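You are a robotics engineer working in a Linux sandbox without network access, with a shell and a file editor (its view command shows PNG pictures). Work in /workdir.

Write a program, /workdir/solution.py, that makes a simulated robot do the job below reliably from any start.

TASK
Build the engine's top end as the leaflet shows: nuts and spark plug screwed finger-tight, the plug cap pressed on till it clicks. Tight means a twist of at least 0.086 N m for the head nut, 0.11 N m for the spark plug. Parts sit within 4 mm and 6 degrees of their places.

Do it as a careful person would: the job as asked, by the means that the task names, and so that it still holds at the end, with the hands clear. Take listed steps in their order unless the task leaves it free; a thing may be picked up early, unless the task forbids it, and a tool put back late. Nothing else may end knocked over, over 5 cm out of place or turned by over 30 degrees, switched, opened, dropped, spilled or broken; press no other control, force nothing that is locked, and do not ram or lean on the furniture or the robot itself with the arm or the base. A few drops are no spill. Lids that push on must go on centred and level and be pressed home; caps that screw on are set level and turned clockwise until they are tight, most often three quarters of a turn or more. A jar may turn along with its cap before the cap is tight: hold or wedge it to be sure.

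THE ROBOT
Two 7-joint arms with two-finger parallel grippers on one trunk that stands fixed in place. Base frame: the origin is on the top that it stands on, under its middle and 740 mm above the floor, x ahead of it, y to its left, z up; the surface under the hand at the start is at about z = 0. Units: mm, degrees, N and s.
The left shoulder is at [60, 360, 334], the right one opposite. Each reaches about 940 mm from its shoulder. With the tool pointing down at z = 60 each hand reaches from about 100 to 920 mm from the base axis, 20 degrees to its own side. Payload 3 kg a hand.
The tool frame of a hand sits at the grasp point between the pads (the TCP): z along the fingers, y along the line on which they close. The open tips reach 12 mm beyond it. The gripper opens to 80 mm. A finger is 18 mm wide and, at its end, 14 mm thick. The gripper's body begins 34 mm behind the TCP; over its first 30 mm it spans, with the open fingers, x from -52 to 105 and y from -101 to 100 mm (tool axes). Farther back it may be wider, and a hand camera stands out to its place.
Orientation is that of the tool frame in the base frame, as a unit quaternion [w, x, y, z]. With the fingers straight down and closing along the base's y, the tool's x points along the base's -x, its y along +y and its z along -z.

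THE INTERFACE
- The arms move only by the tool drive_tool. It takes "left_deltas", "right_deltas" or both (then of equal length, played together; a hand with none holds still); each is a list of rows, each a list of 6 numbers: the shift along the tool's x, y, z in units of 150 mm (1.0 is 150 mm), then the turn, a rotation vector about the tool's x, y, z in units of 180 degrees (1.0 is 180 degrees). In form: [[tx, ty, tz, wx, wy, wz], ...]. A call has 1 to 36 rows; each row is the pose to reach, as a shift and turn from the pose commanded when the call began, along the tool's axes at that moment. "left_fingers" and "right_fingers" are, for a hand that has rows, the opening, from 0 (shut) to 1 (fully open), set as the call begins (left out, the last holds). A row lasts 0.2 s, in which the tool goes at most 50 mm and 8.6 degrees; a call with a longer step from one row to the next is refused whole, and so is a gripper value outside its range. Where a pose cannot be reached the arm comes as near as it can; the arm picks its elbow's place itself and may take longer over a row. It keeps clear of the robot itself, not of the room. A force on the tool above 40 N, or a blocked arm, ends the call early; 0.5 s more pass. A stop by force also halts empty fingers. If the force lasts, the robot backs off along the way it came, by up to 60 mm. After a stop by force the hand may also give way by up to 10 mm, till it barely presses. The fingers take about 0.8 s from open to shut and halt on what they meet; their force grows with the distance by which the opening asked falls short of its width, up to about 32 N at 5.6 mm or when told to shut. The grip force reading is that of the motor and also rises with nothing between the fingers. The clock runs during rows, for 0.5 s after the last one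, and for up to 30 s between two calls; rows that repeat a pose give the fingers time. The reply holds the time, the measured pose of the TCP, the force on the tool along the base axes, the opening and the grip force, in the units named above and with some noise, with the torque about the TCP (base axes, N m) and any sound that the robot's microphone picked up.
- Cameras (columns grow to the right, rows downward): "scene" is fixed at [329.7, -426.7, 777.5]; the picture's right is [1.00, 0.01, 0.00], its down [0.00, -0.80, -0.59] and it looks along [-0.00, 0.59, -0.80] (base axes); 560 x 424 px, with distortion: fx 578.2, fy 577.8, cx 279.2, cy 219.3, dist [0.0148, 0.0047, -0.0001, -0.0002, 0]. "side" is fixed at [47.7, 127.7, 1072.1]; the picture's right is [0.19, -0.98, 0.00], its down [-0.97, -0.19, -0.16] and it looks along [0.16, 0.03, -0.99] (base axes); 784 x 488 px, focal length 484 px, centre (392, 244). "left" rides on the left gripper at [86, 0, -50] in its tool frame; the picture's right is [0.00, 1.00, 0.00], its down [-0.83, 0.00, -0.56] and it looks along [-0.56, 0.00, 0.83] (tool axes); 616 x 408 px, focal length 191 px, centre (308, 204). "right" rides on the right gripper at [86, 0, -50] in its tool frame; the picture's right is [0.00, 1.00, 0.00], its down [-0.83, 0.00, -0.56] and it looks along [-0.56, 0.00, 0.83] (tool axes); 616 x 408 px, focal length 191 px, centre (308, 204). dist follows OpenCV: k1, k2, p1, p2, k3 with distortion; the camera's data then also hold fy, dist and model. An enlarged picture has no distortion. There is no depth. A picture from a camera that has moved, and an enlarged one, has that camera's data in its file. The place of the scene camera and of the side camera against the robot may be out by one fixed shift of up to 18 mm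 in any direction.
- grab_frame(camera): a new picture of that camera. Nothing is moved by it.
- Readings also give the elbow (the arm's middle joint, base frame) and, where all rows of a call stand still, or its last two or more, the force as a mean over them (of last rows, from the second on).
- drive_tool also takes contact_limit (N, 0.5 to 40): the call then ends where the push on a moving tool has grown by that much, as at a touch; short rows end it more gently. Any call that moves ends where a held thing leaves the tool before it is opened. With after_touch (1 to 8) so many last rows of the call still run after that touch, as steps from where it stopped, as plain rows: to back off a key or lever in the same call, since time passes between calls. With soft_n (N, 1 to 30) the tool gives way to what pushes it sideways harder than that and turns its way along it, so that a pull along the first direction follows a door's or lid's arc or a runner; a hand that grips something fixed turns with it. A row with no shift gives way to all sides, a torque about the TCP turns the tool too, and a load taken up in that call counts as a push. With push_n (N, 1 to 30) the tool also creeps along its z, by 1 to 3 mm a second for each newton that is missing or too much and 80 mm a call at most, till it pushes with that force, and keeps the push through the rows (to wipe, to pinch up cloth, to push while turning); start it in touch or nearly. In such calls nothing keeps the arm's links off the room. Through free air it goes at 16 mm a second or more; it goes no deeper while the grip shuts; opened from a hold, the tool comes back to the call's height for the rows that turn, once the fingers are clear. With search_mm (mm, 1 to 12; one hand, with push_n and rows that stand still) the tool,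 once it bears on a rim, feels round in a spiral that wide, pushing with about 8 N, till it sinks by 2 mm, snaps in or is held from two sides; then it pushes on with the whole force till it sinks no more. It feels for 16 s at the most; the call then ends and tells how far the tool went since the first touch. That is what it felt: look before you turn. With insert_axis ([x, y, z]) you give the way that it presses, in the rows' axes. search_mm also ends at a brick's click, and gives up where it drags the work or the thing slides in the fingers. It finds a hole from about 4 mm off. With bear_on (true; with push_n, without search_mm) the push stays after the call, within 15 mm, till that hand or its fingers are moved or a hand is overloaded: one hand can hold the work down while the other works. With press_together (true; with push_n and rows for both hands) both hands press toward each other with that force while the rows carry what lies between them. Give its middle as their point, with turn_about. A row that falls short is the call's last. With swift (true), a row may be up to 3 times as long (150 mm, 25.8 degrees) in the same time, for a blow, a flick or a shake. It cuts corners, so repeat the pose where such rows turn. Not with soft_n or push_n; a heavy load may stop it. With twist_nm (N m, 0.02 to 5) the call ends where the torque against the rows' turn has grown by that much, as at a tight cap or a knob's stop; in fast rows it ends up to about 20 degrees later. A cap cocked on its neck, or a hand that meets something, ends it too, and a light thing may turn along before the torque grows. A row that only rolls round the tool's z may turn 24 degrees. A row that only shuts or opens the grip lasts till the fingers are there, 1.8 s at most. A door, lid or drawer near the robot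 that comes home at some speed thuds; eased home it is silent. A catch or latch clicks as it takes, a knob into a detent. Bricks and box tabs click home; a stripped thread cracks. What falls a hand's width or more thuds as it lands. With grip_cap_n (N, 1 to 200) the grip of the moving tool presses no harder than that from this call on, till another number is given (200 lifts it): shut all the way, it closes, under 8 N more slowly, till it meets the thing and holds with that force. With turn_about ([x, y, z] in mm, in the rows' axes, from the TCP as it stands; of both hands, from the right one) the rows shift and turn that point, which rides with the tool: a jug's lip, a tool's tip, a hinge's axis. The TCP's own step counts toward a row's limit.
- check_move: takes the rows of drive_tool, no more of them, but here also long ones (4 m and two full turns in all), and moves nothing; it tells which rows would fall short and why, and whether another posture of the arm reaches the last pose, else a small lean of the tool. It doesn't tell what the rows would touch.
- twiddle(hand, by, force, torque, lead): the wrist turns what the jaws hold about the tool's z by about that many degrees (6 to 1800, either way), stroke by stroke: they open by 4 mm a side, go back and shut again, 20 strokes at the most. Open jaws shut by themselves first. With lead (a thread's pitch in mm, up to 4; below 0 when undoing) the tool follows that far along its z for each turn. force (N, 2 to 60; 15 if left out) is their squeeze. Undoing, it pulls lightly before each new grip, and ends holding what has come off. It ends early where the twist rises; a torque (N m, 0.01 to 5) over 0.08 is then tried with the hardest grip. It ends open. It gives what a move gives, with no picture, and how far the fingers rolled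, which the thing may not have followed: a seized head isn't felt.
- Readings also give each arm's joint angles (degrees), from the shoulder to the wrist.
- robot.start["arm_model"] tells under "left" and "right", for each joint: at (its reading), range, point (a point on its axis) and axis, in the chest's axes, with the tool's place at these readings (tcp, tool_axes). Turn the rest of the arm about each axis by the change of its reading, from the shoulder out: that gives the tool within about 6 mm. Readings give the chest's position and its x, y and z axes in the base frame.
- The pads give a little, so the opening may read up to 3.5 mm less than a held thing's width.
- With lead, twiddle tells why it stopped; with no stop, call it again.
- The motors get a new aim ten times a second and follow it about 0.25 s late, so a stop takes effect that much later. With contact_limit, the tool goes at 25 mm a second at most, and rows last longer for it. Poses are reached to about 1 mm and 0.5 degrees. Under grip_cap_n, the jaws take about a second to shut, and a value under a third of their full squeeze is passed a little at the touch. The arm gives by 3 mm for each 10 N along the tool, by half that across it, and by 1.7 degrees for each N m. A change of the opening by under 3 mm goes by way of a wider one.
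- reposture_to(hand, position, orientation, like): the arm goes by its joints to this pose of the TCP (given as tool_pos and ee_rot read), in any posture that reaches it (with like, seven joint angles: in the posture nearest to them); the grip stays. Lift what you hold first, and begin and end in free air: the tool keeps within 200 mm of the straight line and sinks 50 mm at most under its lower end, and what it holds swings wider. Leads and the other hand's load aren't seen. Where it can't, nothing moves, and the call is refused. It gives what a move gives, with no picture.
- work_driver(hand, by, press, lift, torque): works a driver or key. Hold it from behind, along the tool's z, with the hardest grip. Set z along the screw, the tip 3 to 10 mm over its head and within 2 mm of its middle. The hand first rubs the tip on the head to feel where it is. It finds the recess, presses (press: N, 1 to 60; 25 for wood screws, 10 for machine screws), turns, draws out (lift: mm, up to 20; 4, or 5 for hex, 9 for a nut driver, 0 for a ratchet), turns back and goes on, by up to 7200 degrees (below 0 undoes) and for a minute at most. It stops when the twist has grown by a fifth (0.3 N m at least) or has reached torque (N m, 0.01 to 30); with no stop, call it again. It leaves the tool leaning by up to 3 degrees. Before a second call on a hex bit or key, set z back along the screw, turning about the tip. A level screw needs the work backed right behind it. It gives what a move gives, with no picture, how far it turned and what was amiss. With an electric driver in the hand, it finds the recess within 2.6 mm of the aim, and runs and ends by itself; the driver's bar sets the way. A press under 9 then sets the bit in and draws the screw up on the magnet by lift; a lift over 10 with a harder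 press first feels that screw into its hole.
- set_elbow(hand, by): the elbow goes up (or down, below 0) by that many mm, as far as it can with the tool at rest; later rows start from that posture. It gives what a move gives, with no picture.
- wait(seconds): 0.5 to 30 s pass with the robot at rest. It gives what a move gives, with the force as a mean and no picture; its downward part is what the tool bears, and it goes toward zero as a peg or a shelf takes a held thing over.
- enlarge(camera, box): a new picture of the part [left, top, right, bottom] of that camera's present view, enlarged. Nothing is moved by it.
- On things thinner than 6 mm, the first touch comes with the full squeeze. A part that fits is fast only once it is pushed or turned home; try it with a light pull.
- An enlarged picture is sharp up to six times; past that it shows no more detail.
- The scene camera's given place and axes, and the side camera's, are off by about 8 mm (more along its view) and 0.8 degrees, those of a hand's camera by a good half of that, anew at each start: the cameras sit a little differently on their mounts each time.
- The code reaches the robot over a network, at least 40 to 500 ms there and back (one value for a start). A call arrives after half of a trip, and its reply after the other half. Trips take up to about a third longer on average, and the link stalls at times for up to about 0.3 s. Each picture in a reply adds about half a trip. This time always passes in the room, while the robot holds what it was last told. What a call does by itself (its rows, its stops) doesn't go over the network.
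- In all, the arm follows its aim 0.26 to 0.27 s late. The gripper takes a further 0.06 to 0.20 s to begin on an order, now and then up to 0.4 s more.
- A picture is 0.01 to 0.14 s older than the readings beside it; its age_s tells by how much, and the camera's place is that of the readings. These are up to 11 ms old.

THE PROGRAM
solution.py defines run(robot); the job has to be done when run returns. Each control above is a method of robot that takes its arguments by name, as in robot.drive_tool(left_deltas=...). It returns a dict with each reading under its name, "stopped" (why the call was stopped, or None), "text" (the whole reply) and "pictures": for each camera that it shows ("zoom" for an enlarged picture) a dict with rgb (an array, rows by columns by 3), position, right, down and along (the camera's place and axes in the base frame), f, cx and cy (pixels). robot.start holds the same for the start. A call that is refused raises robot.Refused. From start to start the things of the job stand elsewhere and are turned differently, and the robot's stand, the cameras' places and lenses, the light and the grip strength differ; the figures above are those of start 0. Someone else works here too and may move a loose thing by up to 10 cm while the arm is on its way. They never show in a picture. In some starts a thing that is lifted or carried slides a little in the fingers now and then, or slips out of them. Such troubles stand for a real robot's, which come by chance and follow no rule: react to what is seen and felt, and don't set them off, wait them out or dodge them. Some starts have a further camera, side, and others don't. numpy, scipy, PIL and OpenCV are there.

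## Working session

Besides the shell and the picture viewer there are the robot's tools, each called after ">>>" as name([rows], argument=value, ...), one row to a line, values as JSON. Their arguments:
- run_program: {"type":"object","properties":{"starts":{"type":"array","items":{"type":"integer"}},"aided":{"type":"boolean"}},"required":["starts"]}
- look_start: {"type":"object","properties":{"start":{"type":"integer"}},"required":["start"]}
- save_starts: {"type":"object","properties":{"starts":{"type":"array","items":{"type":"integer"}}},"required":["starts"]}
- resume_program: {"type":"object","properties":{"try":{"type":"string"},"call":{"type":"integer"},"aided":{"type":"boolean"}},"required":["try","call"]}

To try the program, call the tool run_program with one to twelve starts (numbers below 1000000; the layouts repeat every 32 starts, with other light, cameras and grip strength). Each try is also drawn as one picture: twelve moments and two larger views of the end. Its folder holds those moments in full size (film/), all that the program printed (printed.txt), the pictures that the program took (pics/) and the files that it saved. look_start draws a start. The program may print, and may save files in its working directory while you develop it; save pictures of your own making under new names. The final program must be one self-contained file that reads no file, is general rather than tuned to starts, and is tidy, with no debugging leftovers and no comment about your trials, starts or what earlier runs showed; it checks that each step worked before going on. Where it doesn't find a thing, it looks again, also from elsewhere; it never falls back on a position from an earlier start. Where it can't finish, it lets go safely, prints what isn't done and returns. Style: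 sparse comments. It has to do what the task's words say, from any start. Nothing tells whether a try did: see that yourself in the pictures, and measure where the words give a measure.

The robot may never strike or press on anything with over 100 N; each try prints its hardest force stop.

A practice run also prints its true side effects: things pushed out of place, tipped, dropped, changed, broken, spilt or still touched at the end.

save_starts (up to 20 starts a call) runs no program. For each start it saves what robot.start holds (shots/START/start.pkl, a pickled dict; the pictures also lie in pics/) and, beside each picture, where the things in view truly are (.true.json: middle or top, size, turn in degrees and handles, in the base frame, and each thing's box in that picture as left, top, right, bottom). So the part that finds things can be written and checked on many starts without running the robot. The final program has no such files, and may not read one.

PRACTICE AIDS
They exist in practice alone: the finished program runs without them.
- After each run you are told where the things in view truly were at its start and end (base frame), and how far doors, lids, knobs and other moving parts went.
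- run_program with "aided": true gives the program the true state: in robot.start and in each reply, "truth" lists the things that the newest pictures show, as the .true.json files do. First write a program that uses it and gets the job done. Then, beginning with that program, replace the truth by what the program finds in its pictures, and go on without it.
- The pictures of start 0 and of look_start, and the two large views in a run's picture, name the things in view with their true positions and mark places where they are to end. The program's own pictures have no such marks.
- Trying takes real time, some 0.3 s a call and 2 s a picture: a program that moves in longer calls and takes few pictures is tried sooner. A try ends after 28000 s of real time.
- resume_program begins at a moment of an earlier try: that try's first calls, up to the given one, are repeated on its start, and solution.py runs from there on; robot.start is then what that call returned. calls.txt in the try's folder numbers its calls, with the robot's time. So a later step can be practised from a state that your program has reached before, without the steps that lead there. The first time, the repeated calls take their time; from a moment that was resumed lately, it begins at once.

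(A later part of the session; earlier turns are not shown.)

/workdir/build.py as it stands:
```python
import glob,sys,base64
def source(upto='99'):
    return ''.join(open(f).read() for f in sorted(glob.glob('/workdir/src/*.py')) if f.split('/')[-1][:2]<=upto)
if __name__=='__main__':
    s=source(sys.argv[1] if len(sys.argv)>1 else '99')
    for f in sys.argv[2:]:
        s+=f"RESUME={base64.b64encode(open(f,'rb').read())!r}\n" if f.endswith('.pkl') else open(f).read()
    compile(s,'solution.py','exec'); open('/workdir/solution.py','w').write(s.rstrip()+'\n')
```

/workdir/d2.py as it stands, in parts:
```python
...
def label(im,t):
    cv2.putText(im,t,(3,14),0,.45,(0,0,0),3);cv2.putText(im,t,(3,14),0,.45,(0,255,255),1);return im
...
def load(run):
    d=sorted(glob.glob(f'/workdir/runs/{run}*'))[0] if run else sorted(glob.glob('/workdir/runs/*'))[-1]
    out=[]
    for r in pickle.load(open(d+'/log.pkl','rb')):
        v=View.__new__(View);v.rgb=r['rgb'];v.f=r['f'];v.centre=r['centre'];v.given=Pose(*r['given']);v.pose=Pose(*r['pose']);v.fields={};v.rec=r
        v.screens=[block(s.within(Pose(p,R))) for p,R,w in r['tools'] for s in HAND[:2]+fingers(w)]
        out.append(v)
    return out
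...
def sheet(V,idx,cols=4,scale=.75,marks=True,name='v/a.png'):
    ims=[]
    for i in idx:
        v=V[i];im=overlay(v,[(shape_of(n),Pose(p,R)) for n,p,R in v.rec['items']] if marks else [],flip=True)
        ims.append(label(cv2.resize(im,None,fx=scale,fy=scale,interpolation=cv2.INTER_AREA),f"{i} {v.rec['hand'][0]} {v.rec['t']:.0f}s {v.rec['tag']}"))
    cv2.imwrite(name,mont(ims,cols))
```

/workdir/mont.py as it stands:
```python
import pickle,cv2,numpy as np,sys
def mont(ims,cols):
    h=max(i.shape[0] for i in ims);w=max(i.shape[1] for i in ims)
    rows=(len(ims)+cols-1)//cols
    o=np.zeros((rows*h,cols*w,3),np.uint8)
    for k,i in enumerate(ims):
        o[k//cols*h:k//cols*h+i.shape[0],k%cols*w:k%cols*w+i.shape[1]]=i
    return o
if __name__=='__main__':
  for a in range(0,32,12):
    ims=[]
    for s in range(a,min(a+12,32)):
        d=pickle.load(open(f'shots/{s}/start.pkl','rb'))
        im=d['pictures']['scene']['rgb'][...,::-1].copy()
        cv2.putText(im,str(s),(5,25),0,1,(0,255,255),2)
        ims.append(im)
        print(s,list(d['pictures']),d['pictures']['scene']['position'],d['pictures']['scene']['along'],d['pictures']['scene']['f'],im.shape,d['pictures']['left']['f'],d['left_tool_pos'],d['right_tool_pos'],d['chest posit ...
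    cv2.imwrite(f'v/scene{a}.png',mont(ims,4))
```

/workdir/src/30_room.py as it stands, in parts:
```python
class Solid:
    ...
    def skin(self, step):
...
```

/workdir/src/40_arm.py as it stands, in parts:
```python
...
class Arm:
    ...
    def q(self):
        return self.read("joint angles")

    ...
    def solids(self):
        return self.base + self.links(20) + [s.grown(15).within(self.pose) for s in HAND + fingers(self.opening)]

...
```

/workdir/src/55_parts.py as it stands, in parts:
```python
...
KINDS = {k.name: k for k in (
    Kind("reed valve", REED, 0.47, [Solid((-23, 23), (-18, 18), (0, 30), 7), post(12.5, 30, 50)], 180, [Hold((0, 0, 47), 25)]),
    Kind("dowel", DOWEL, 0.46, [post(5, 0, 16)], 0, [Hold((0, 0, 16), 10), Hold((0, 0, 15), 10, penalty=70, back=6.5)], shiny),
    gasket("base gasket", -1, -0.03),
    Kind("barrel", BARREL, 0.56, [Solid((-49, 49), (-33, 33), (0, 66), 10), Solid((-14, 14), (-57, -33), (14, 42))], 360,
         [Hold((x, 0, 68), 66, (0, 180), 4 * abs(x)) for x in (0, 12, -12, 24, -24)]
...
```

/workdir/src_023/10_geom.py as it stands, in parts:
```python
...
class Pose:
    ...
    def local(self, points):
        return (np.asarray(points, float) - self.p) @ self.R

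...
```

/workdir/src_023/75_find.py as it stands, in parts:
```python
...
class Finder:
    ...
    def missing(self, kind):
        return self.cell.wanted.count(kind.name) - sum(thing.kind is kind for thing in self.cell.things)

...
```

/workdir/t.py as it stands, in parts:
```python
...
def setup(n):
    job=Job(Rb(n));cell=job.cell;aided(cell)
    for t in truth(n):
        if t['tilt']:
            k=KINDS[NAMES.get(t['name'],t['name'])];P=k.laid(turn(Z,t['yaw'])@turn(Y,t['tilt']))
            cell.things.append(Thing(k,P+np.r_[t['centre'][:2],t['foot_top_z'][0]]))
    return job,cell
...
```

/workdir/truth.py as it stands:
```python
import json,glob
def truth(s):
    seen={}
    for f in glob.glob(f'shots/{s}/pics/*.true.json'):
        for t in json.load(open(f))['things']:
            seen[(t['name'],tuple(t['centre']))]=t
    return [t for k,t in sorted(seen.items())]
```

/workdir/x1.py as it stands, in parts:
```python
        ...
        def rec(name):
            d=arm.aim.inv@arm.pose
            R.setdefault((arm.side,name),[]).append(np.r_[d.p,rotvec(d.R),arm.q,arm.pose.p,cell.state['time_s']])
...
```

```bash
cd /workdir; cat > top.py <<'EOF'
from t import *
def draw(cell,extra=(),S=.62):
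    W,H=int(640*S),int(830*S);im=np.full((H,W,3),235,'u1')
    def px(p): q=cell.engine.local(p);return np.int32(np.c_[(q[:,0]+370)*S,(420-q[:,1])*S]*8)
    def sol(s,c,fill=True):
        if max(s.half)>1000: return
        P=s.skin(max(3,min(s.half)/2));P=P[P[:,2]>-1]
        h=cv2.convexHull(px(P))
        cv2.fillPoly(im,[h],c,cv2.LINE_AA,3) if fill else cv2.polylines(im,[h],True,c,1,cv2.LINE_AA,3)
    for n,g in cell.fixed.items():
        for s in g[:2] if n=='trunk' else g:
            if n not in('bench','walls'): sol(s,(120,120,120),False)
    for a in cell.arms:
        for s in a.base: sol(s,(160,120,120),False)
    cv2.line(im,(0,int(10*S)),(W,int(10*S)),(0,0,0))
    C={'reed valve':(0,0,0),'dowel':(200,0,200),'base gasket':(0,160,0),'barrel':(70,70,70),'head gasket':(0,130,255),'head':(180,150,100),'nut':(255,0,0),'spark plug':(0,190,190),'plug cap':(0,0,255)}
    for t in cell.things:
        for s in t.solids(): sol(s,C[t.kind.name])
    for s in extra: sol(s,(0,100,0),False)
    return im
if __name__=='__main__':
  for part in (0,1,2):
    ims=[]
    for n in range(12*part,min(32,12*part+12)):
        job,cell=setup(n);ims.append(label(draw(cell),str(n)+' '+','.join(k.name for k in KINDS.values() if job.finder.missing(k))))
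    cv2.imwrite(f'v/top{part}.png',mont(ims,4))
EOF
python3 top.py
```

```text
(no output)
```

View /workdir/v/top0.png

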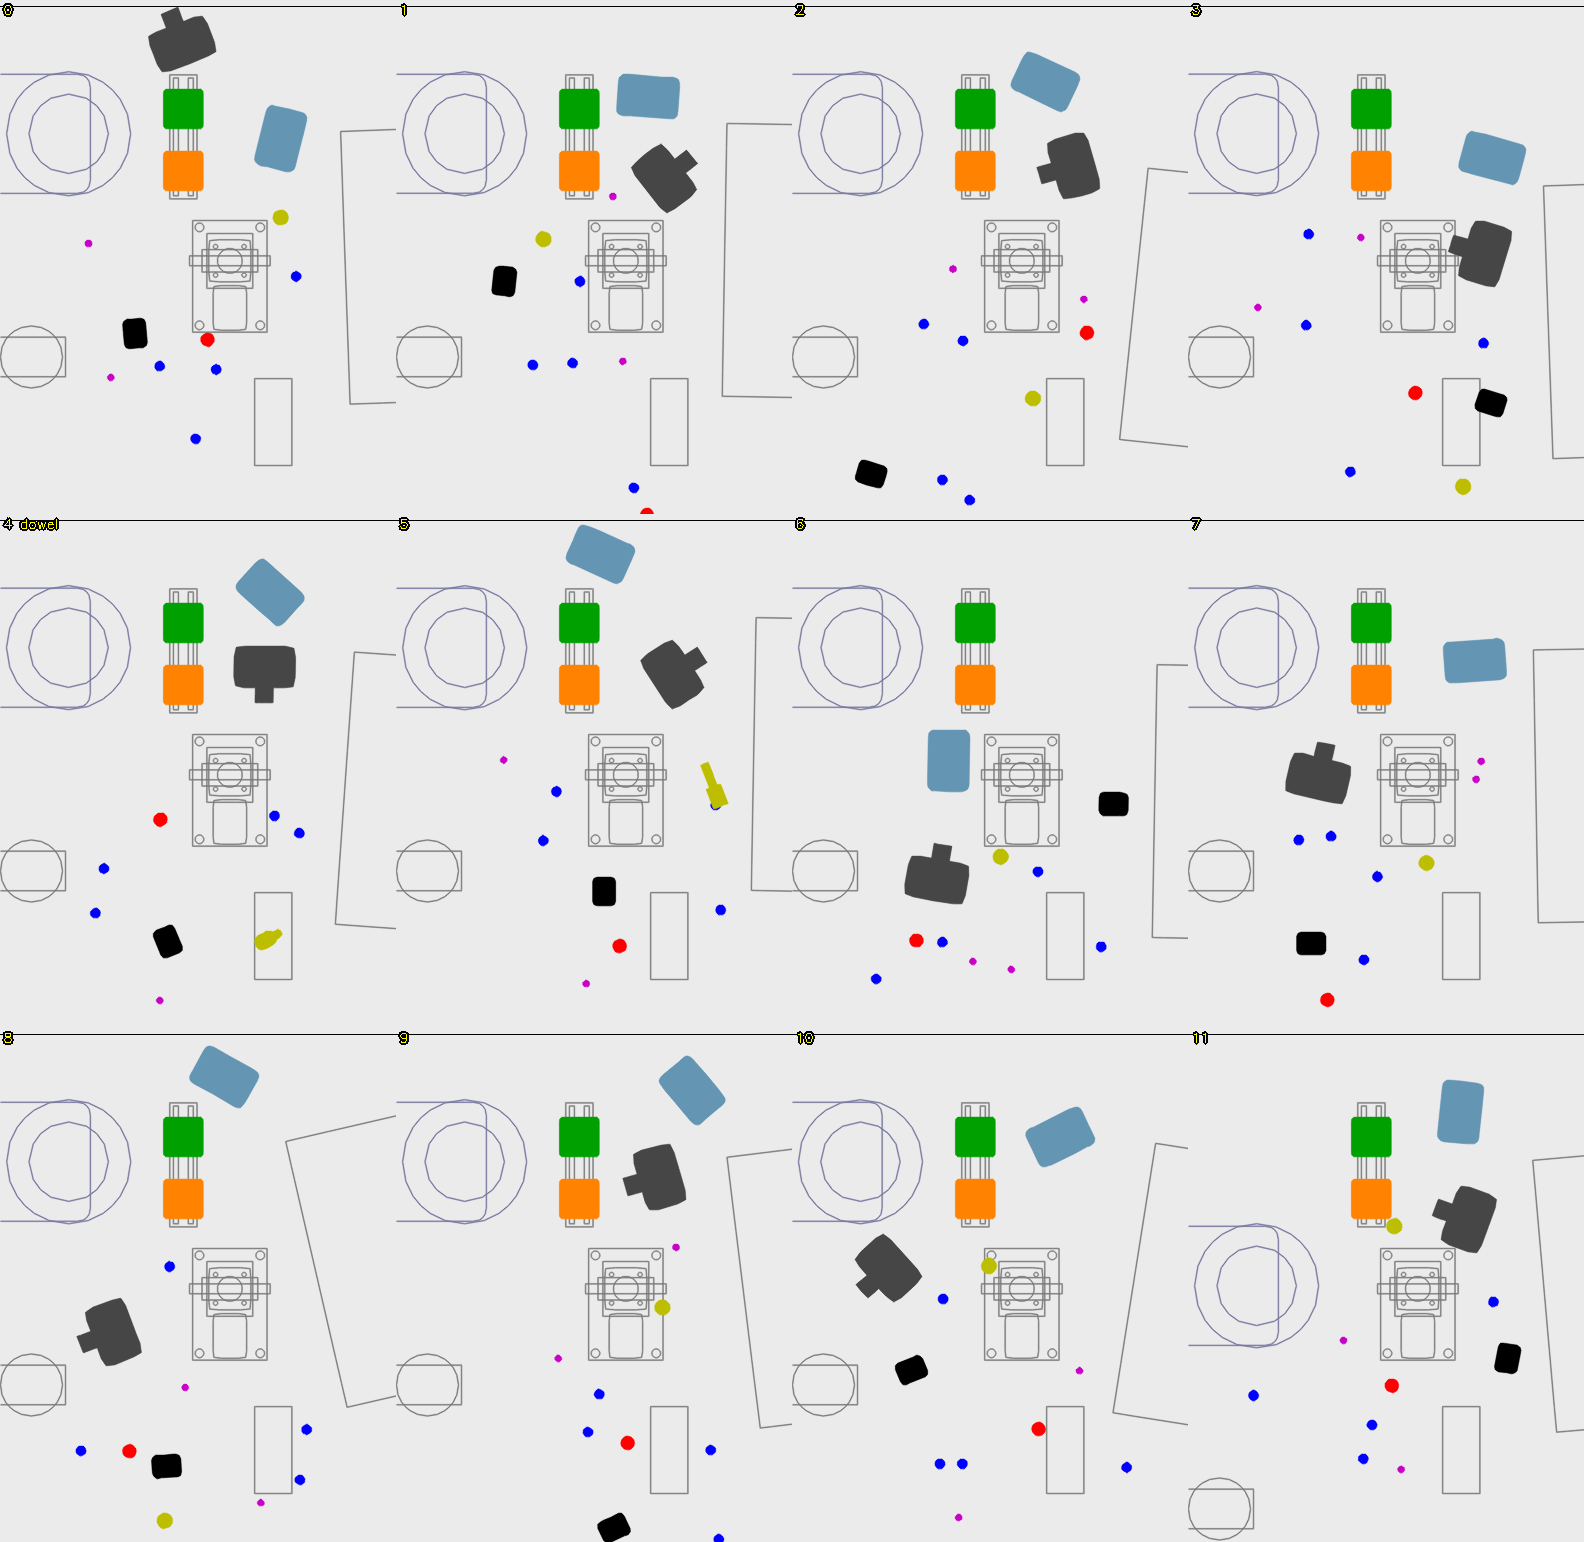

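View /workdir/v/top1.png

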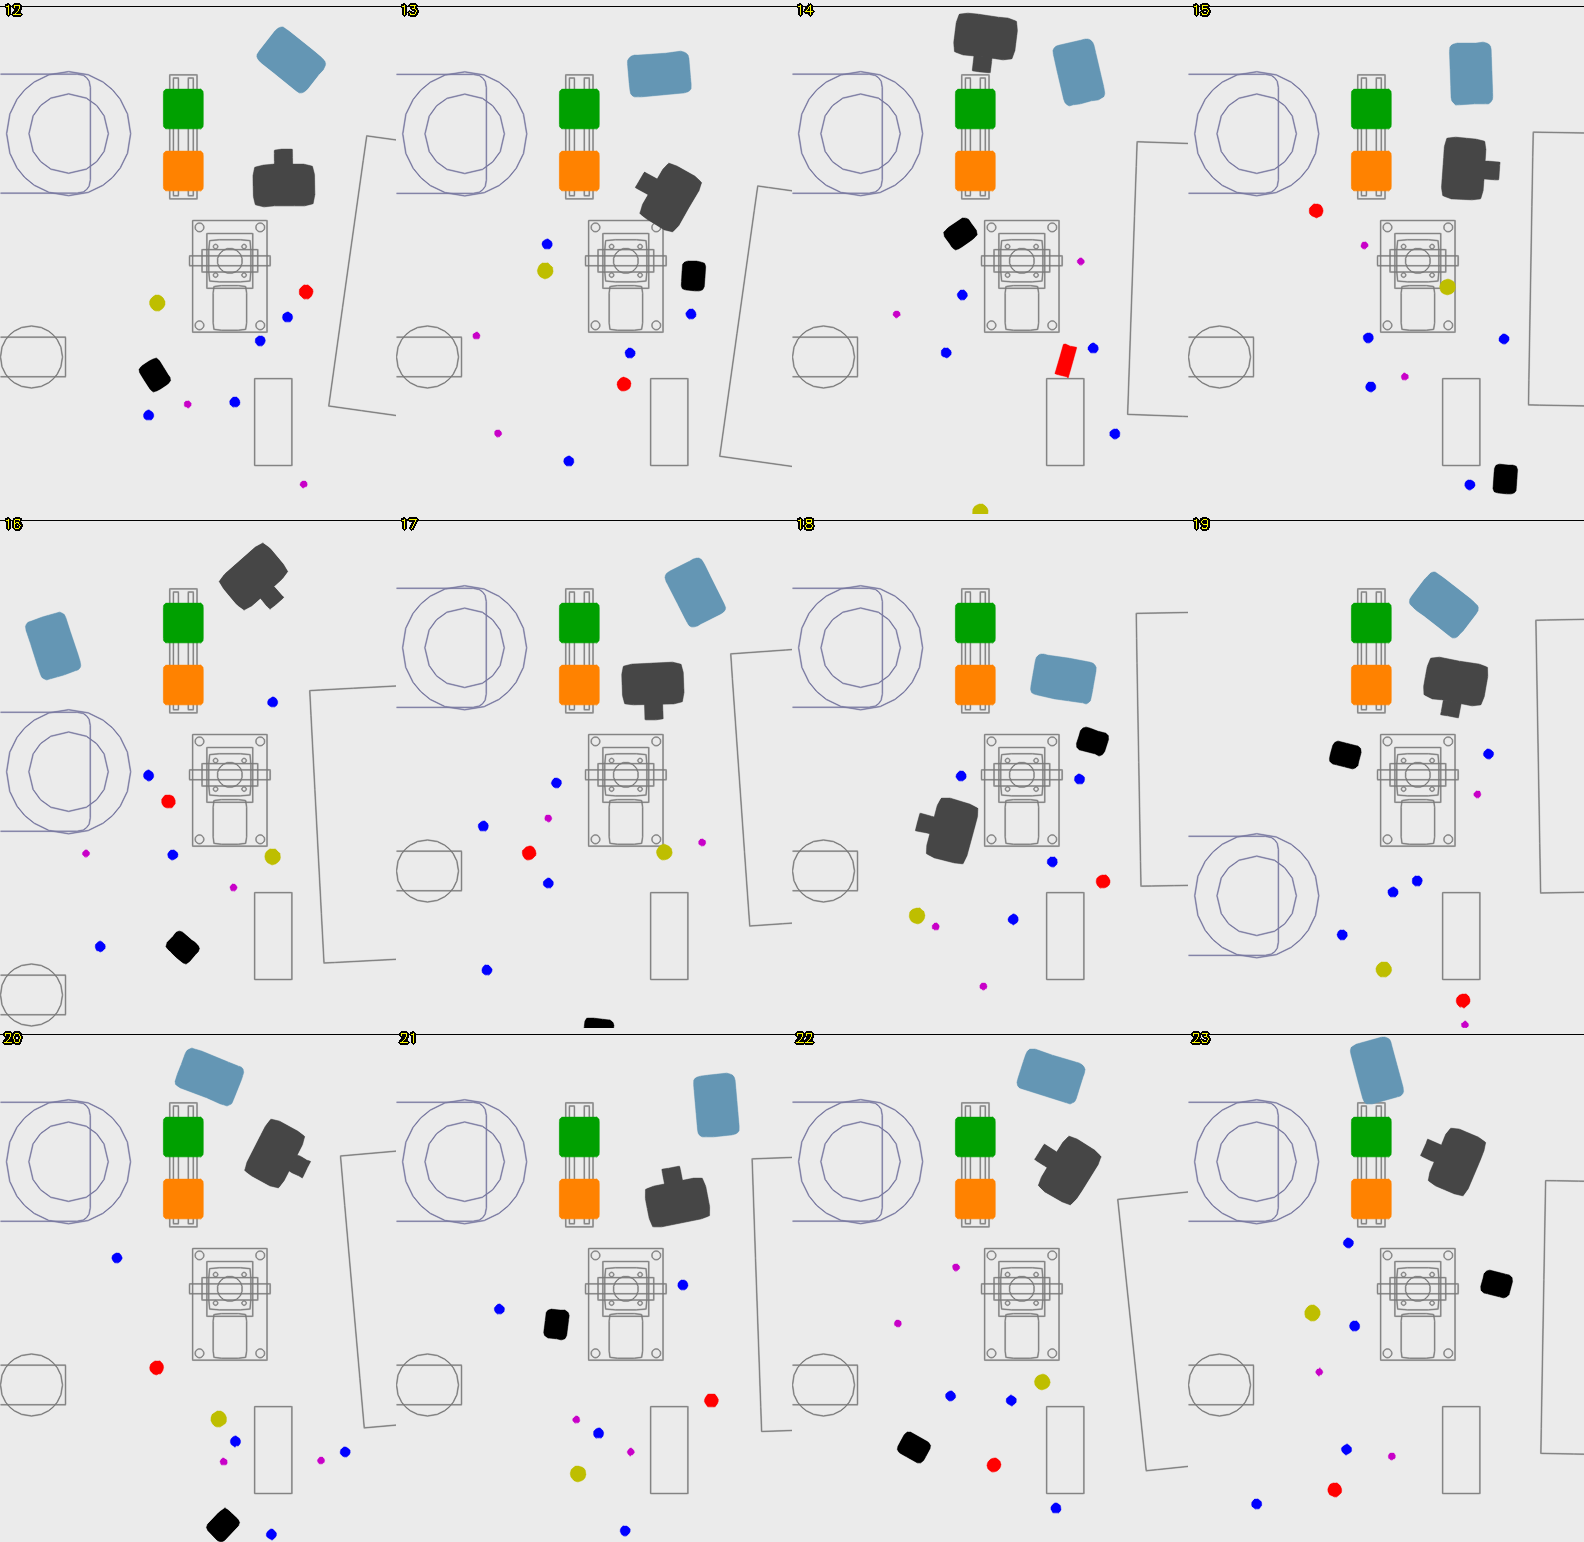

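View /workdir/v/top2.png

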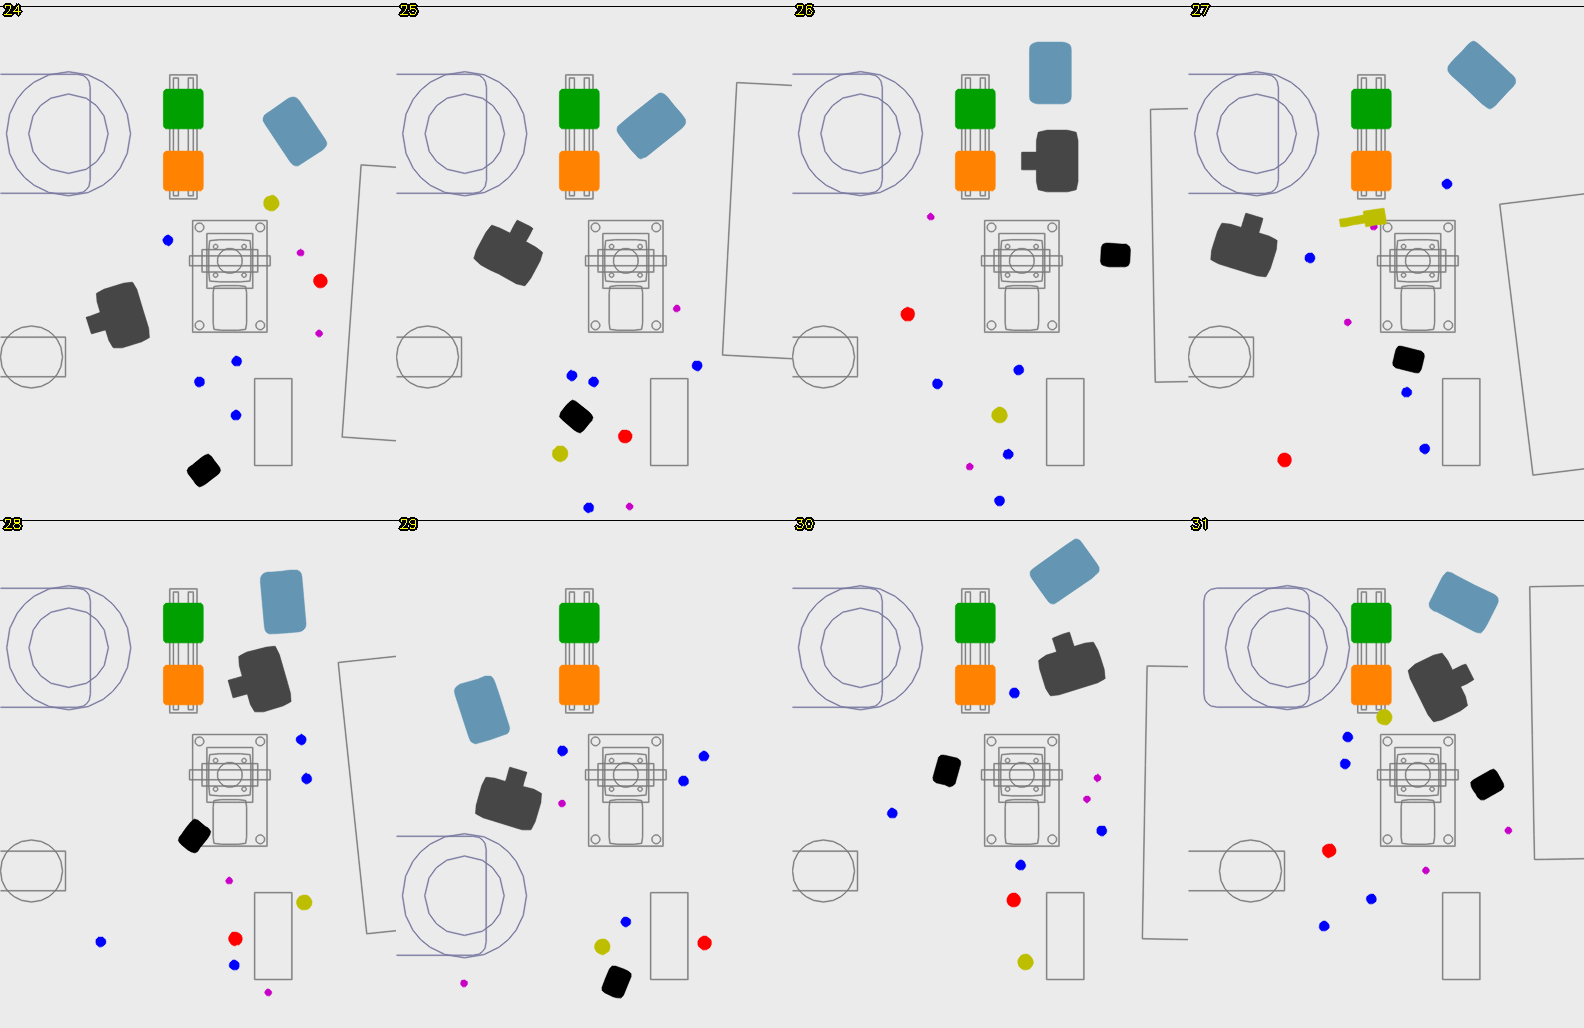

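```bash
cd /workdir; python3 - <<'EOF'
from d2 import *
V=load('024_start7')
idx=[i for i,v in enumerate(V) if v.rec['tag'] in('dowel','nut','spark plug') and v.rec['tools'][v.rec['hand']=='right'][2]<30]
print(idx)
sheet(V,idx[:3]+idx[-9:],cols=3,scale=.85,marks=False)
EOF
for s in 2 3 7 17 21 23 24 25 26; do grep -E "take|before|gripped|in hand" runs/024_start$s/log.txt | grep -A3 -E "take (dowel|nut|spark|plug|reed)" | cut -d']' -f2- | cut -c1-75 | grep -v "^--" | awk '/take/{printf "\n%s %s %s %s|", $2,$3,$4,$5; next}{printf "%s", $0}' | sed 's/  */ /g'; done | cut -c1-210 | head -70
```

```text
[17, 18, 19, 20, 21, 22, 23, 24, 25, 47, 48, 49, 50, 51, 52, 53, 54, 55, 56, 57, 58, 59, 60, 61, 62, 63, 64, 65, 66, 68, 69, 70, 71, 72, 73]

reed valve left -10| before [ 8.24 -0.06 46.29] gripped 24.70 [ 0.5 -0.1 0. ] [ 8.24 -0.06 46.29] in hand [ 1.14 0.07 -0.53 0.91 -1.43 -0.3 ] 1.05 24.70
dowel right 0 [| before [ 0.22 -0.58 15.31] gripped 9.40 [ 1.2 -0.1 2.9] [-0.03 -0.21 16.51] in hand [-0.89 0.49 -0.89 0.21 -1.24 -0. ] 1.07 9.40
dowel right 0 [| before [-0.3 -0.13 22.14] gripped 8.90 [ 0.3 1. -0.8] [-0.3 -0.13 22.04] in hand [-0.48 -1.16 -0.65 0.2 -0.49 0. ] 0.86 8.90
nut right 0 [| before [ 0.58 -0.23 16.86] gripped 12.60 [ 0.1 -0.4 -0.4] [ 0.54 -0.14 16.76] in hand [ 0.03 0.27 -0.74 0.1 1.19 -0.8 ] 1.22 12.60
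nut left 0 [| before [-0.05 -0.2 16.94] gripped 12.70 [-0.5 -0.1 -0.7] [-0.05 -0.2 16.94] in hand [-0.34 -0.82 0.11 -0.62 0.68 -0.36] 1.26 12.70
reed valve right 0| before [-0.46 -0.2 47.1 ] gripped 22.90 [-0.1 0.9 1.2] [-0.46 -0.2 47.1 ] in hand [ 1.46 0.27 -1.69 0.17 -0.93 0.91] 1.22 22.90
dowel right -10 [| before [ 2.7 -0.37 15.48] gripped 9.00 [-0.1 1. -0.5] [ 1.81 -0.2 15.64] in hand [-0.91 -0.94 -0.86 -0.3 0.8 0. ] 1.07 9.00
dowel right -10 [| before [ 2.67 0.22 15.65] gripped 9.30 [0. 0. 0.9] [ 2.65 0.22 15.55] in hand [-0.63 2.22 -0.86 -0.38 0.54 0. ] 1.21 9.30
dowel right -10 [| before [ 3.39 0.7 15.73] gripped 8.90 [ 0.3 0.5 -0.3] [ 3.39 0.7 15.73] in hand [-0.86 0.29 -0.74 -0.03 0.54 0. ] 1.27 8.90
dowel right -20 [| before [ 5.59 -0.29 15.06] gripped 9.50 [-0.9 0.1 0.1] [ 5.07 0.49 15.03] in hand [-0.07 2.48 0.1 -0.17 1.98 0. ] 1.10 9.50
nut right 0 [| before [ 0.03 0.14 17.11] gripped 12.30 [ 0.8 0. -0.1] [ 0.05 0.05 16.91] in hand [ 0.19 -0.3 -0.69 -0.17 2. 1.7 ] 1.16 12.30
nut left 0 [| before [ 0.29 -0.21 17.35] gripped 12.60 [ 0.7 -0.1 -0.5] [ 0.34 -0.3 17.25] in hand [-0.55 0.83 -0.15 0.39 0.97 -0.32] 1.23 12.60
reed valve right 0| before [ 0.12 0.31 47.09] gripped 24.20 [1. 0.4 0.3] [ 0.12 0.31 47.09] in hand [ 0.09 -0.42 -1.04 0.04 -0.41 -0.21] 1.11 24.20
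dowel left 0 [| before [-0.01 0.23 22.07] gripped 9.10 [ 0.2 -0.6 0.8] [ 0.04 -0.35 21.87] in hand [-0.34 0.99 -0.03 0.28 0.29 0. ] 1.13 9.10
dowel right 30 [| before [-7.34 0.22 19.19] gripped 8.90 [-0.3 -1.1 -0.1] [-7.28 0.14 19.22] in hand [-0.07 0.54 0.34 0.1 0.02 0. ] 0.83 8.90
nut right 0 [| before [-0.05 -0.28 16.55] gripped 12.50 [0.3 0.8 0.7] [-0.13 -0.22 16.45] in hand [-0.24 -0.53 -1.04 0.17 1.71 -0.72] 1.18 12.50
nut right 0 [| before [ 0.26 0.22 16.58] gripped 12.50 [0. 0.4 0.1] [ 0.09 0.07 15.78] in hand [-0.21 0.36 -0.93 0.32 1.1 0.57] 1.23 12.50
nut right 0 [| before [-0.33 -0.22 16.47] gripped 12.30 [-0.1 0.1 -0.8] [-0.33 -0.22 16.37] in hand [-0.02 -0.61 -0.73 0.16 1.41 -0.67] 1.12 12.30
nut right 0 [| before [-0.31 -0.29 16.38] gripped 12.60 [0.7 0.3 1.3] [-0.39 -0.22 16.48] in hand [-0.55 0.45 -1.23 -0.19 0.66 -0.36] 1.27 12.60
spark plug right 0| before [ 0.22 0.1 61.53] gripped 10.80 [0.4 0.9 0.5] [ 0.26 0.2 61.63] in hand [-0.32 -0.14 -0.37 -0.69 0.38 -0.25] 1.09 10.70
plug cap left 0| before [ 0.08 -0.03 39.92] gripped 19.40 [-0.6 0.6 0. ] [ 0.08 -0.03 39.92] in hand [-0.23 0.44 -0.2 -0.03 0.22 0. ] 1.09 19.40
reed valve left 0| before [-0.08 0.28 46.51] gripped 24.60 [1.3 0.5 0.4] [-0.35 0.44 47.31] in hand [ 1.07 0.62 -0.05 -1.01 0.15 -2.01] 1.04 24.60
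dowel right 0 [| before [-0.44 0.29 16.42] gripped 9.00 [ 0.6 -0.4 -0.6] [-0.44 0.29 16.42] in hand [-0.29 -0.3 0.14 -0.36 -0.11 0. ] 1.15 9.00
dowel right 0 [| before [ 0.4 0.62 15.94] gripped 9.60 [-0.5 0.3 0.1] [ 0.4 0.62 15.94] in hand [-0.55 -0.05 -0.21 0.4 -1.29 -0. ] 1.09 9.60
reed valve right 0| before [-0.03 0.09 46.44] gripped 24.60 [ 0.8 1. -0.3] [ 0.47 0.14 46.54] in hand [ 1.01 -0.04 -0.74 -0.59 -0.21 -0.41] 1.05 24.60
dowel right 0 [| before [ 0.29 0.1 16.26] gripped 9.50 [ 0.3 -0.2 0.1] [ 0.29 0.1 16.16] in hand [-0.67 0.36 -0.64 -0.32 0.86 -0. ] 1.24 9.50
dowel right 0 [| before [-0.1 -0.22 16.68] gripped 9.40 [ 0. -0.3 1.2] [-0.1 -0.23 16.58] in hand [-0.28 -0.11 0.3 0.19 0.37 -0. ] 1.23 9.40
nut right 0 [| before [ 0.06 0.21 16.45] gripped 12.80 [-1.6 -0.5 0.2] [ 0.02 0.3 16.35] in hand [-0.12 -0.2 -0.11 0.22 1.28 -1.2 ] 1.17 12.80
nut right 0 [| before [-0.02 -0.25 17. ] gripped 12.80 [ 0.3 0.3 -0.4] [-0.03 -0.15 16.9 ] in hand [-0.05 0.46 0.3 0.49 0.9 -2.07] 1.20 12.80
nut left 0 [| before [-0.26 -0.05 16.63] gripped 12.90 [-0.4 -0.3 -0.3] [-0.19 0.07 16.53] in hand [-0.48 -0.3 0. -0.08 0.66 -1.4 ] 1.23 12.90
reed valve right 0| before [-0.17 -0.51 46.71] gripped 23.20 [-0.2 -0.6 -1. ] [-0.18 -0.74 46.61] in hand [ 1.47 0.83 -1.88 0.03 -1.12 -1.76] 1.12 23.20
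dowel right 0 [| before [ 0.33 0.08 16.02] gripped 9.00 [ 0.3 1.1 -0.1] [ 0.81 -0.24 16.12] in hand [-1.12 0.25 -0.95 0.47 -0.22 0. ] 1.14 9.00
dowel right 0 [| before [ 0.1 -0.31 16.14] gripped 8.70 [-0.1 -0.2 -0.1] [ 0.1 -0.31 16.04] in hand [-0.7 1.07 -0.28 -0.16 -1.51 -0. ] 1.26 8.70
reed valve left 0| before [-0.03 0.33 46.29] gripped 24.60 [0.2 0.2 0.5] [ 0.43 -0.39 46.09] in hand [ 0.71 0.41 -0.6 -0.77 -0.55 -0.05] 0.96 24.60
dowel right 0 [| before [-0.34 0.07 15.16] gripped 8.80 [ 0.3 -1. 0.8] [-0.26 0.02 15.16] in hand [-0.49 0.88 -0.11 0.18 -1.73 0. ] 1.20 8.80
dowel right -10 [| before [ 2.28 -0.16 15.23] gripped 9.30 [0.8 0.7 0. ] [ 2.99 -0.99 14.9 ] in hand [-0.42 0.75 -0.31 0.02 0.8 -0. ] 1.07 9.30
nut right 0 [| before [-0.94 -0.13 16.66] gripped 12.60 [-0.1 0. 0. ] [-0.94 -0.13 16.76] in hand [ 0.39 0.12 -0.16 0.23 1.36 1.24] 1.30 12.60
nut right 0 [| before [ 0.01 -0.34 22.22] gripped 12.30 [-1.3 -0.1 0.9] [-0.17 -0.25 22.22] in hand [-0.8 0.46 -0.58 0.42 1.12 0.4 ] 1.16 12.20
nut right 0 [| before [ 0.16 0.03 16.71] gripped 12.40 [-0.1 0. -0.5] [ 0.24 0.09 16.61] in hand [-0.02 0.18 -0.26 -0.43 0.17 -0.41] 1.17 12.40
nut right -10 [| before [ 2.31 0. 16.28] gripped 14.10 [-0.1 -0.3 -0.9] [ 2.4 0.03 16.26] in hand [-0.25 -0.15 -0.1 0.31 0.82 -1. ] 1.17 14.10
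reed valve right 0| before [ 0.02 -0.45 46.88] gripped 22.70 [-0.6 0.4 0.2] [ 0.13 -0.36 46.98] in hand [ 0.4 0.08 2.17 -0.06 -0.95 -1.87] 1.17 22.70
dowel right 0 [| before [-0.03 -0.13 15.74] gripped 8.80 [-0.1 -0.6 0. ] [-0.03 -0.13 15.74] in hand [-0.06 -0.25 0.21 0.01 0.76 0. ] 1.04 8.80
dowel left 30 [| before [-7.21 -0.11 19.61] gripped 8.90 [-0.2 0.3 -0.3] [-7.21 -0.11 19.61] in hand [-0.4 -0.14 -0.12 0.03 -0.85 0. ] 1.11 9.00
reed valve right 0| before [-0.19 0.15 46.65] gripped 0.00 [-0.4 0.3 0.8] [-0.05 0.13 46.75] TROUBLE the reed valve was not gripped
reed valve right 0| before [-0.42 -0.27 46.76] gripped 22.80 [-0.6 0.6 0.8] [-0.42 -0.27 46.76] in hand [-0.08 -0.57 -1.06 -0.01 -0.89 -0.55] 1.21 22.80
dowel right 0 [| before [-0.3 -0.04 15.52] gripped 9.20 [ 0.4 0.4 -0.2] [-0.23 -0.02 15.52] in hand [-0.84 -0.94 -0.82 -0. 0.11 -0. ] 1.27 9.20
dowel right 0 [| before [ 0.24 -0.15 15.81] gripped 9.70 [-1.6 -0.1 0. ] [ 0.24 -0.15 15.81] in hand [-0.5 -0.21 -0.26 0.08 0.19 0. ] 1.21 9.70
dowel right 0 [| before [ 0.13 0.08 15.51] gripped 9.20 [ 0.3 -0.9 2. ] [ 0.05 0.01 16.41] in hand [-0.24 -0.83 -0.46 -0.15 0.84 0. ] 1.14 9.10
nut right 0 [| before [-0.19 -0.09 16.63] gripped 12.50 [-0.6 0.3 0.5] [-0.66 -0.27 16.53] in hand [-0.72 -0.9 -0.95 0.08 1.39 1.24] 1.21 12.50
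nut right 0 [| before [ 0.45 0.36 17. ] gripped 12.50 [-0.5 -0.2 -0.2] [ 0.45 0.36 16.9 ] in hand [-0.08 -0.55 -0.76 0.07 1.3 1.46] 1.19 12.50
nut left 0 [| before [ 0.12 -0.05 17.63] gripped 12.60 [0.5 0.5 0.2] [ 0.12 -0.05 17.53] in hand [-1.04 -0.24 -0.42 0.66 1.34 0.8 ] 1.27 12.60
nut left 0 [| before [ 0.01 -0.42 16.85] gripped 12.50 [ 0.2 0.3 -0.6] [-0.08 -0.36 16.75] in hand [-0.51 0.48 -0.47 -0.18 1.58 -1.3 ] 1.27 12.50
```

View /workdir/v/a.png

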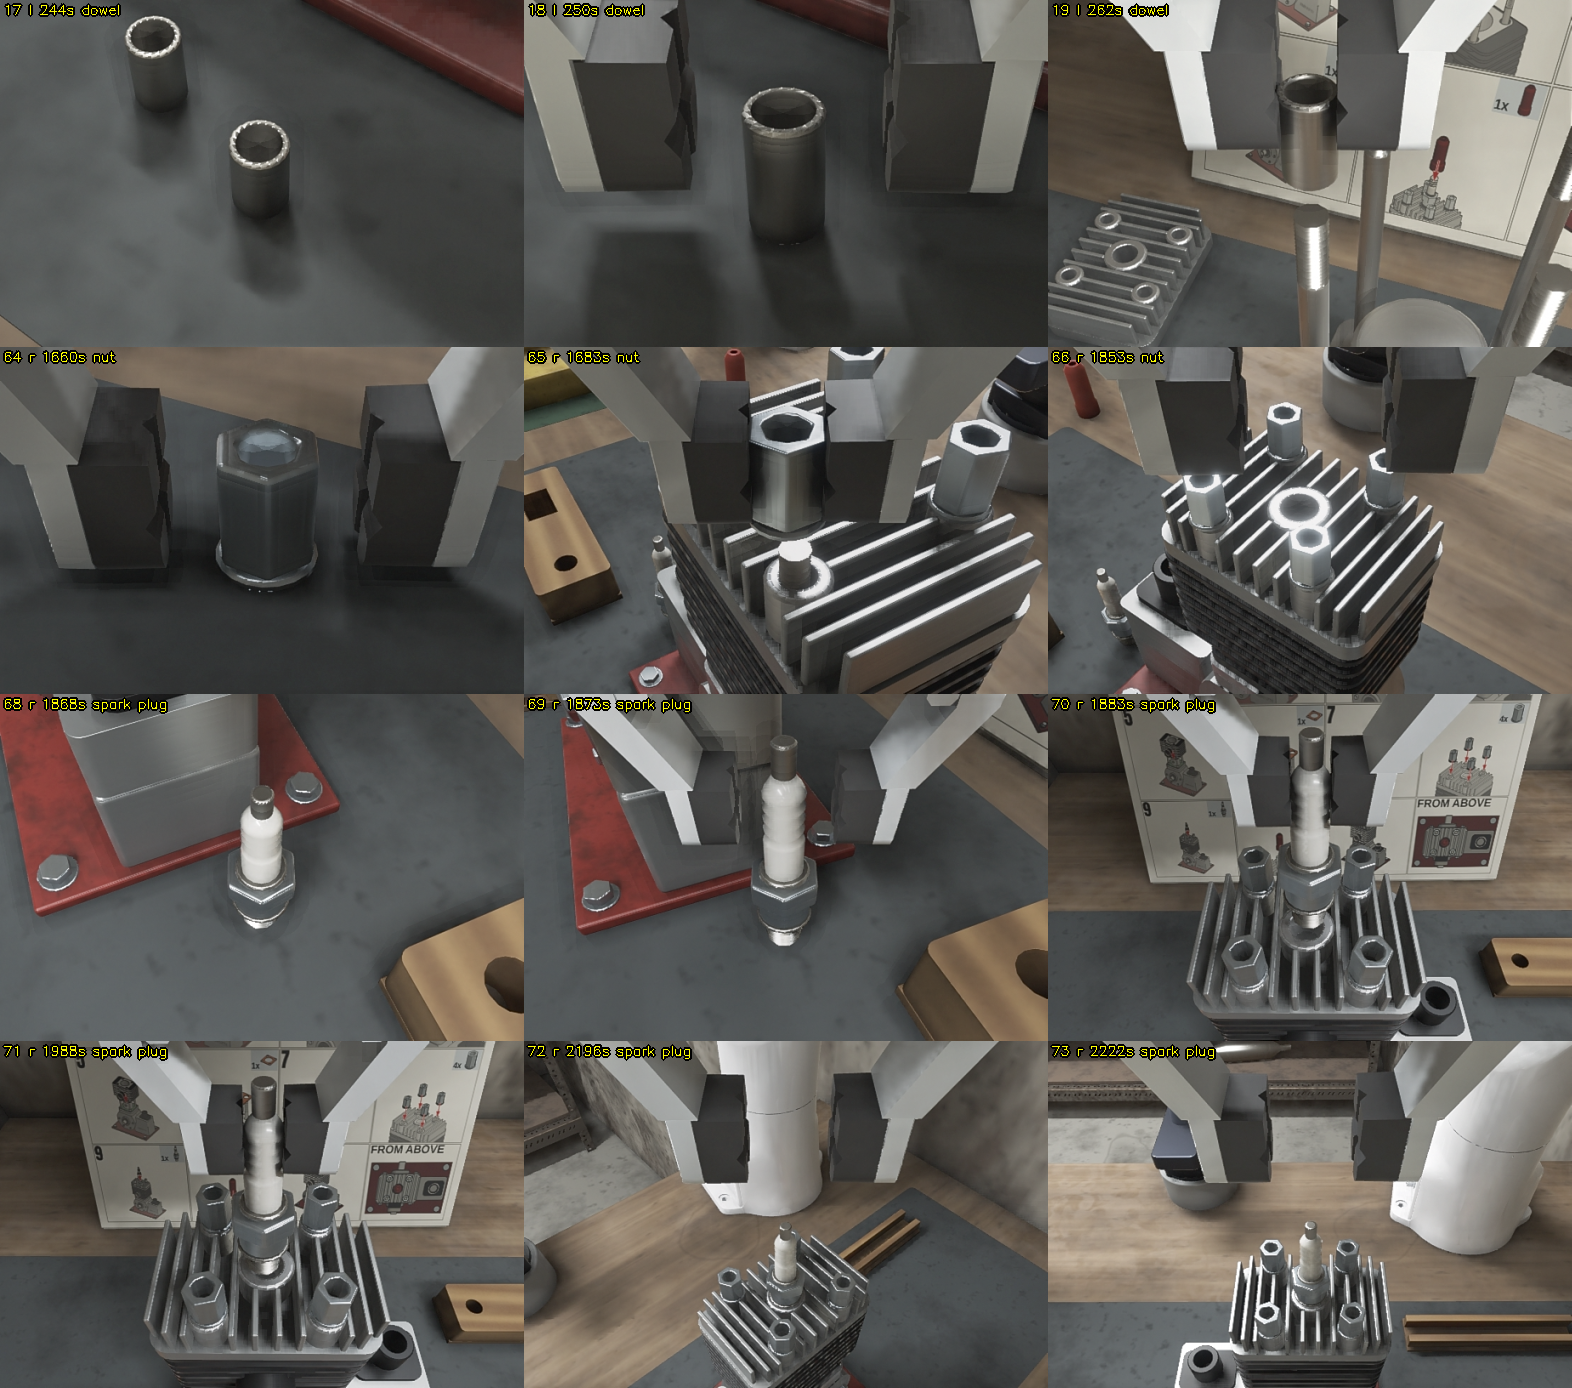

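```bash
cd /workdir; cat an.py; python3 an.py 024 dowel | cut -c1-330 | head -60
```

```text
import sys,re,glob,numpy as np
np.set_printoptions(precision=1,suppress=True,linewidth=250)
def nums(s): return [float(x) for x in re.findall(r'-?\d+\.?\d*(?:e-?\d+)?',s)]
R={}
for d in sorted(glob.glob(f'runs/{sys.argv[1]}*')):
    cur=[];step=None
    for l in open(d+'/log.txt'):
        b=l.split('] ',1)[-1]
        if b.startswith('====='): step=b[6:].split(' real')[0]
        if b.startswith('take'): tk=' '.join(re.search(r'(left|right) \S+',b)[0].split())
        if b.startswith('host'): host=nums(b)[:3]
        if b.startswith('map'): cur.append(nums(b))
        elif cur and b.startswith('in hand'):
            c=np.array(cur);ix=c[:9][np.argsort(c[:9,0])];iy=c[9:][np.argsort(c[9:,1])]
            f=lambda a,k:' '.join(f'{r[2+k]:.1f}:{r[4]:.1f}' for r in a)
            R.setdefault(step,[]).append(f"{d[-2:]} {tk} ih{np.array(ih)[[0,1,2,4,5]]}>{np.array(nums(b))[[0,1,2,4,5]]} h{np.array(host)}\n    X {f(ix,0)}\n    Y@{iy[0,0] if len(iy) else 0:.1f} {f(iy,1)}");cur=[]
        elif b.startswith('TROUBLE'): cur=[]
        if b.startswith('in hand'): ih=nums(b)
for k in sys.argv[2:]:
    print('==',k);print('\n'.join(R[k]))
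== dowel
17 right 0 ih[-0.3 -0.3  0.1 -0.1  0. ]>[-0.2 -0.1  0.2 -0.2  0. ] h[0.1 0.3 0.1]
    X -2.6:-1.2 -1.3:-1.2 -1.8:-1.1 -0.9:-1.0 0.0:-2.0 0.8:-2.3 0.9:-4.5 1.2:-3.4 1.6:-3.9
    Y@1.8 -1.3:-1.4 -0.1:-2.5 -0.6:-2.0 0.7:-3.4 0.6:-3.4 1.1:-4.3
t2 right 0 ih[-0.9  0.5 -0.9 -1.2 -0. ]>[-0.3  0.1 -0.5  0.1 -0. ] h[-0.1  0.3  0.1]
    X -2.6:-1.9 -1.6:-2.6 -0.8:-3.9 -0.6:-5.7 0.6:-2.3 0.8:-4.4 1.8:-1.1 2.3:-0.8 1.9:-1.1
    Y@-0.6 -1.2:-2.5 -0.1:-5.2 -0.1:-3.5 1.1:-4.0 1.0:-3.8 0.8:-4.3
21 right 0 ih[-0.7  0.4 -0.6  0.9 -0. ]>[-0.2 -0.   0.2  2.6  0. ] h[0.1 0.1 0. ]
    X -2.4:0.1 -1.9:0.1 -0.4:-3.5 -0.1:-4.6 -0.5:-4.1 -0.4:-4.3 0.4:-3.5 1.2:-1.4 1.7:-1.6
    Y@0.0 -0.6:-0.9 -1.2:0.2 0.1:-4.6 0.9:-1.4 0.4:-4.0 1.2:-3.3
23 right 0 ih[-1.1  0.2 -0.9 -0.2  0. ]>[-0.2  2.2 -0.2 -0.2  0. ] h[-0.3 -0.2  0.1]
    X -1.9:-1.2 -0.9:-3.5 -0.9:-4.1 -0.4:-3.5 -0.1:-2.3 0.6:-2.2 1.3:-1.3 2.3:-0.9 2.0:-0.8
    Y@-1.2 -1.6:-0.8 -0.4:-2.2 -0.1:-5.1 0.7:-3.7 0.6:-4.0 1.0:-3.9
24 right 0 ih[-0.5  0.9 -0.1 -1.7  0. ]>[ 0.  -0.   0.6 -0.9  0. ] h[ 0.3 -0.   0.1]
    X -1.9:-0.4 -0.4:-1.1 -1.8:-0.3 -0.5:-0.9 0.4:-4.0 0.9:-3.5 1.2:-4.4 1.6:-1.9 2.1:-1.7
    Y@0.6 -0.2:-4.5 -0.2:-3.5 0.0:-3.7 0.1:-4.4 1.1:-4.3 1.4:-1.5
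25 right 0 ih[-0.1 -0.2  0.2  0.8  0. ]>[-0.3  0.2 -0.  -0.3 -0. ] h[ 0.2 -0.1 -0. ]
    X -3.1:-1.3 -2.5:-1.2 -1.1:-1.2 -0.5:-1.8 0.2:-2.3 0.6:-3.5 0.5:-3.9 2.0:-2.4 1.9:-2.2
    Y@0.9 -1.3:-1.9 -0.8:-2.1 -0.2:-4.1 0.5:-3.5 0.8:-3.4 0.9:-2.3
26 right 0 ih[-0.8 -0.9 -0.8  0.1 -0. ]>[ 0.1 -2.1  0.2  0.4  0. ] h[-0.2 -0.3 -0. ]
    X -2.5:-0.9 -1.6:-1.0 -1.1:-0.7 -0.2:-1.4 -0.7:-0.8 0.8:-4.3 1.3:-1.9 1.7:-1.9 2.0:-1.6
    Y@0.6 -1.5:-4.6 -1.5:-4.0 -0.3:-4.0 -0.0:-2.1 0.9:-1.6 1.5:-0.8
t3 right -10 ih[-0.9 -0.9 -0.9  0.8  0. ]>[ 0.1 -2.2  0.1  0.6  0. ] h[ 0.4 -0.1  0. ]
    X -2.5:-0.7 -1.7:-0.9 -0.8:-0.8 -1.2:-0.8 0.4:-1.7 0.7:-2.1 1.3:-4.5 1.9:-4.0 2.4:-3.7
    Y@1.5 -1.1:-1.6 -1.0:-3.4 -1.0:-3.5 0.1:-3.5 0.4:-1.9 0.8:-1.5
t7 left 0 ih[-0.3  1.  -0.   0.3  0. ]>[-0.2 -0.1  0.2 -0.2  0. ] h[-0.1  0.2 -0. ]
    X -2.5:-0.2 -2.1:-0.3 -0.3:-4.3 -0.4:-1.6 0.2:-3.8 -0.1:-4.0 0.8:-3.2 0.9:-1.2 3.0:-0.1
    Y@-0.2 -1.3:-1.6 -1.2:-1.6 -0.8:-4.3 0.5:-1.1 0.2:-1.6 1.3:-0.1
```

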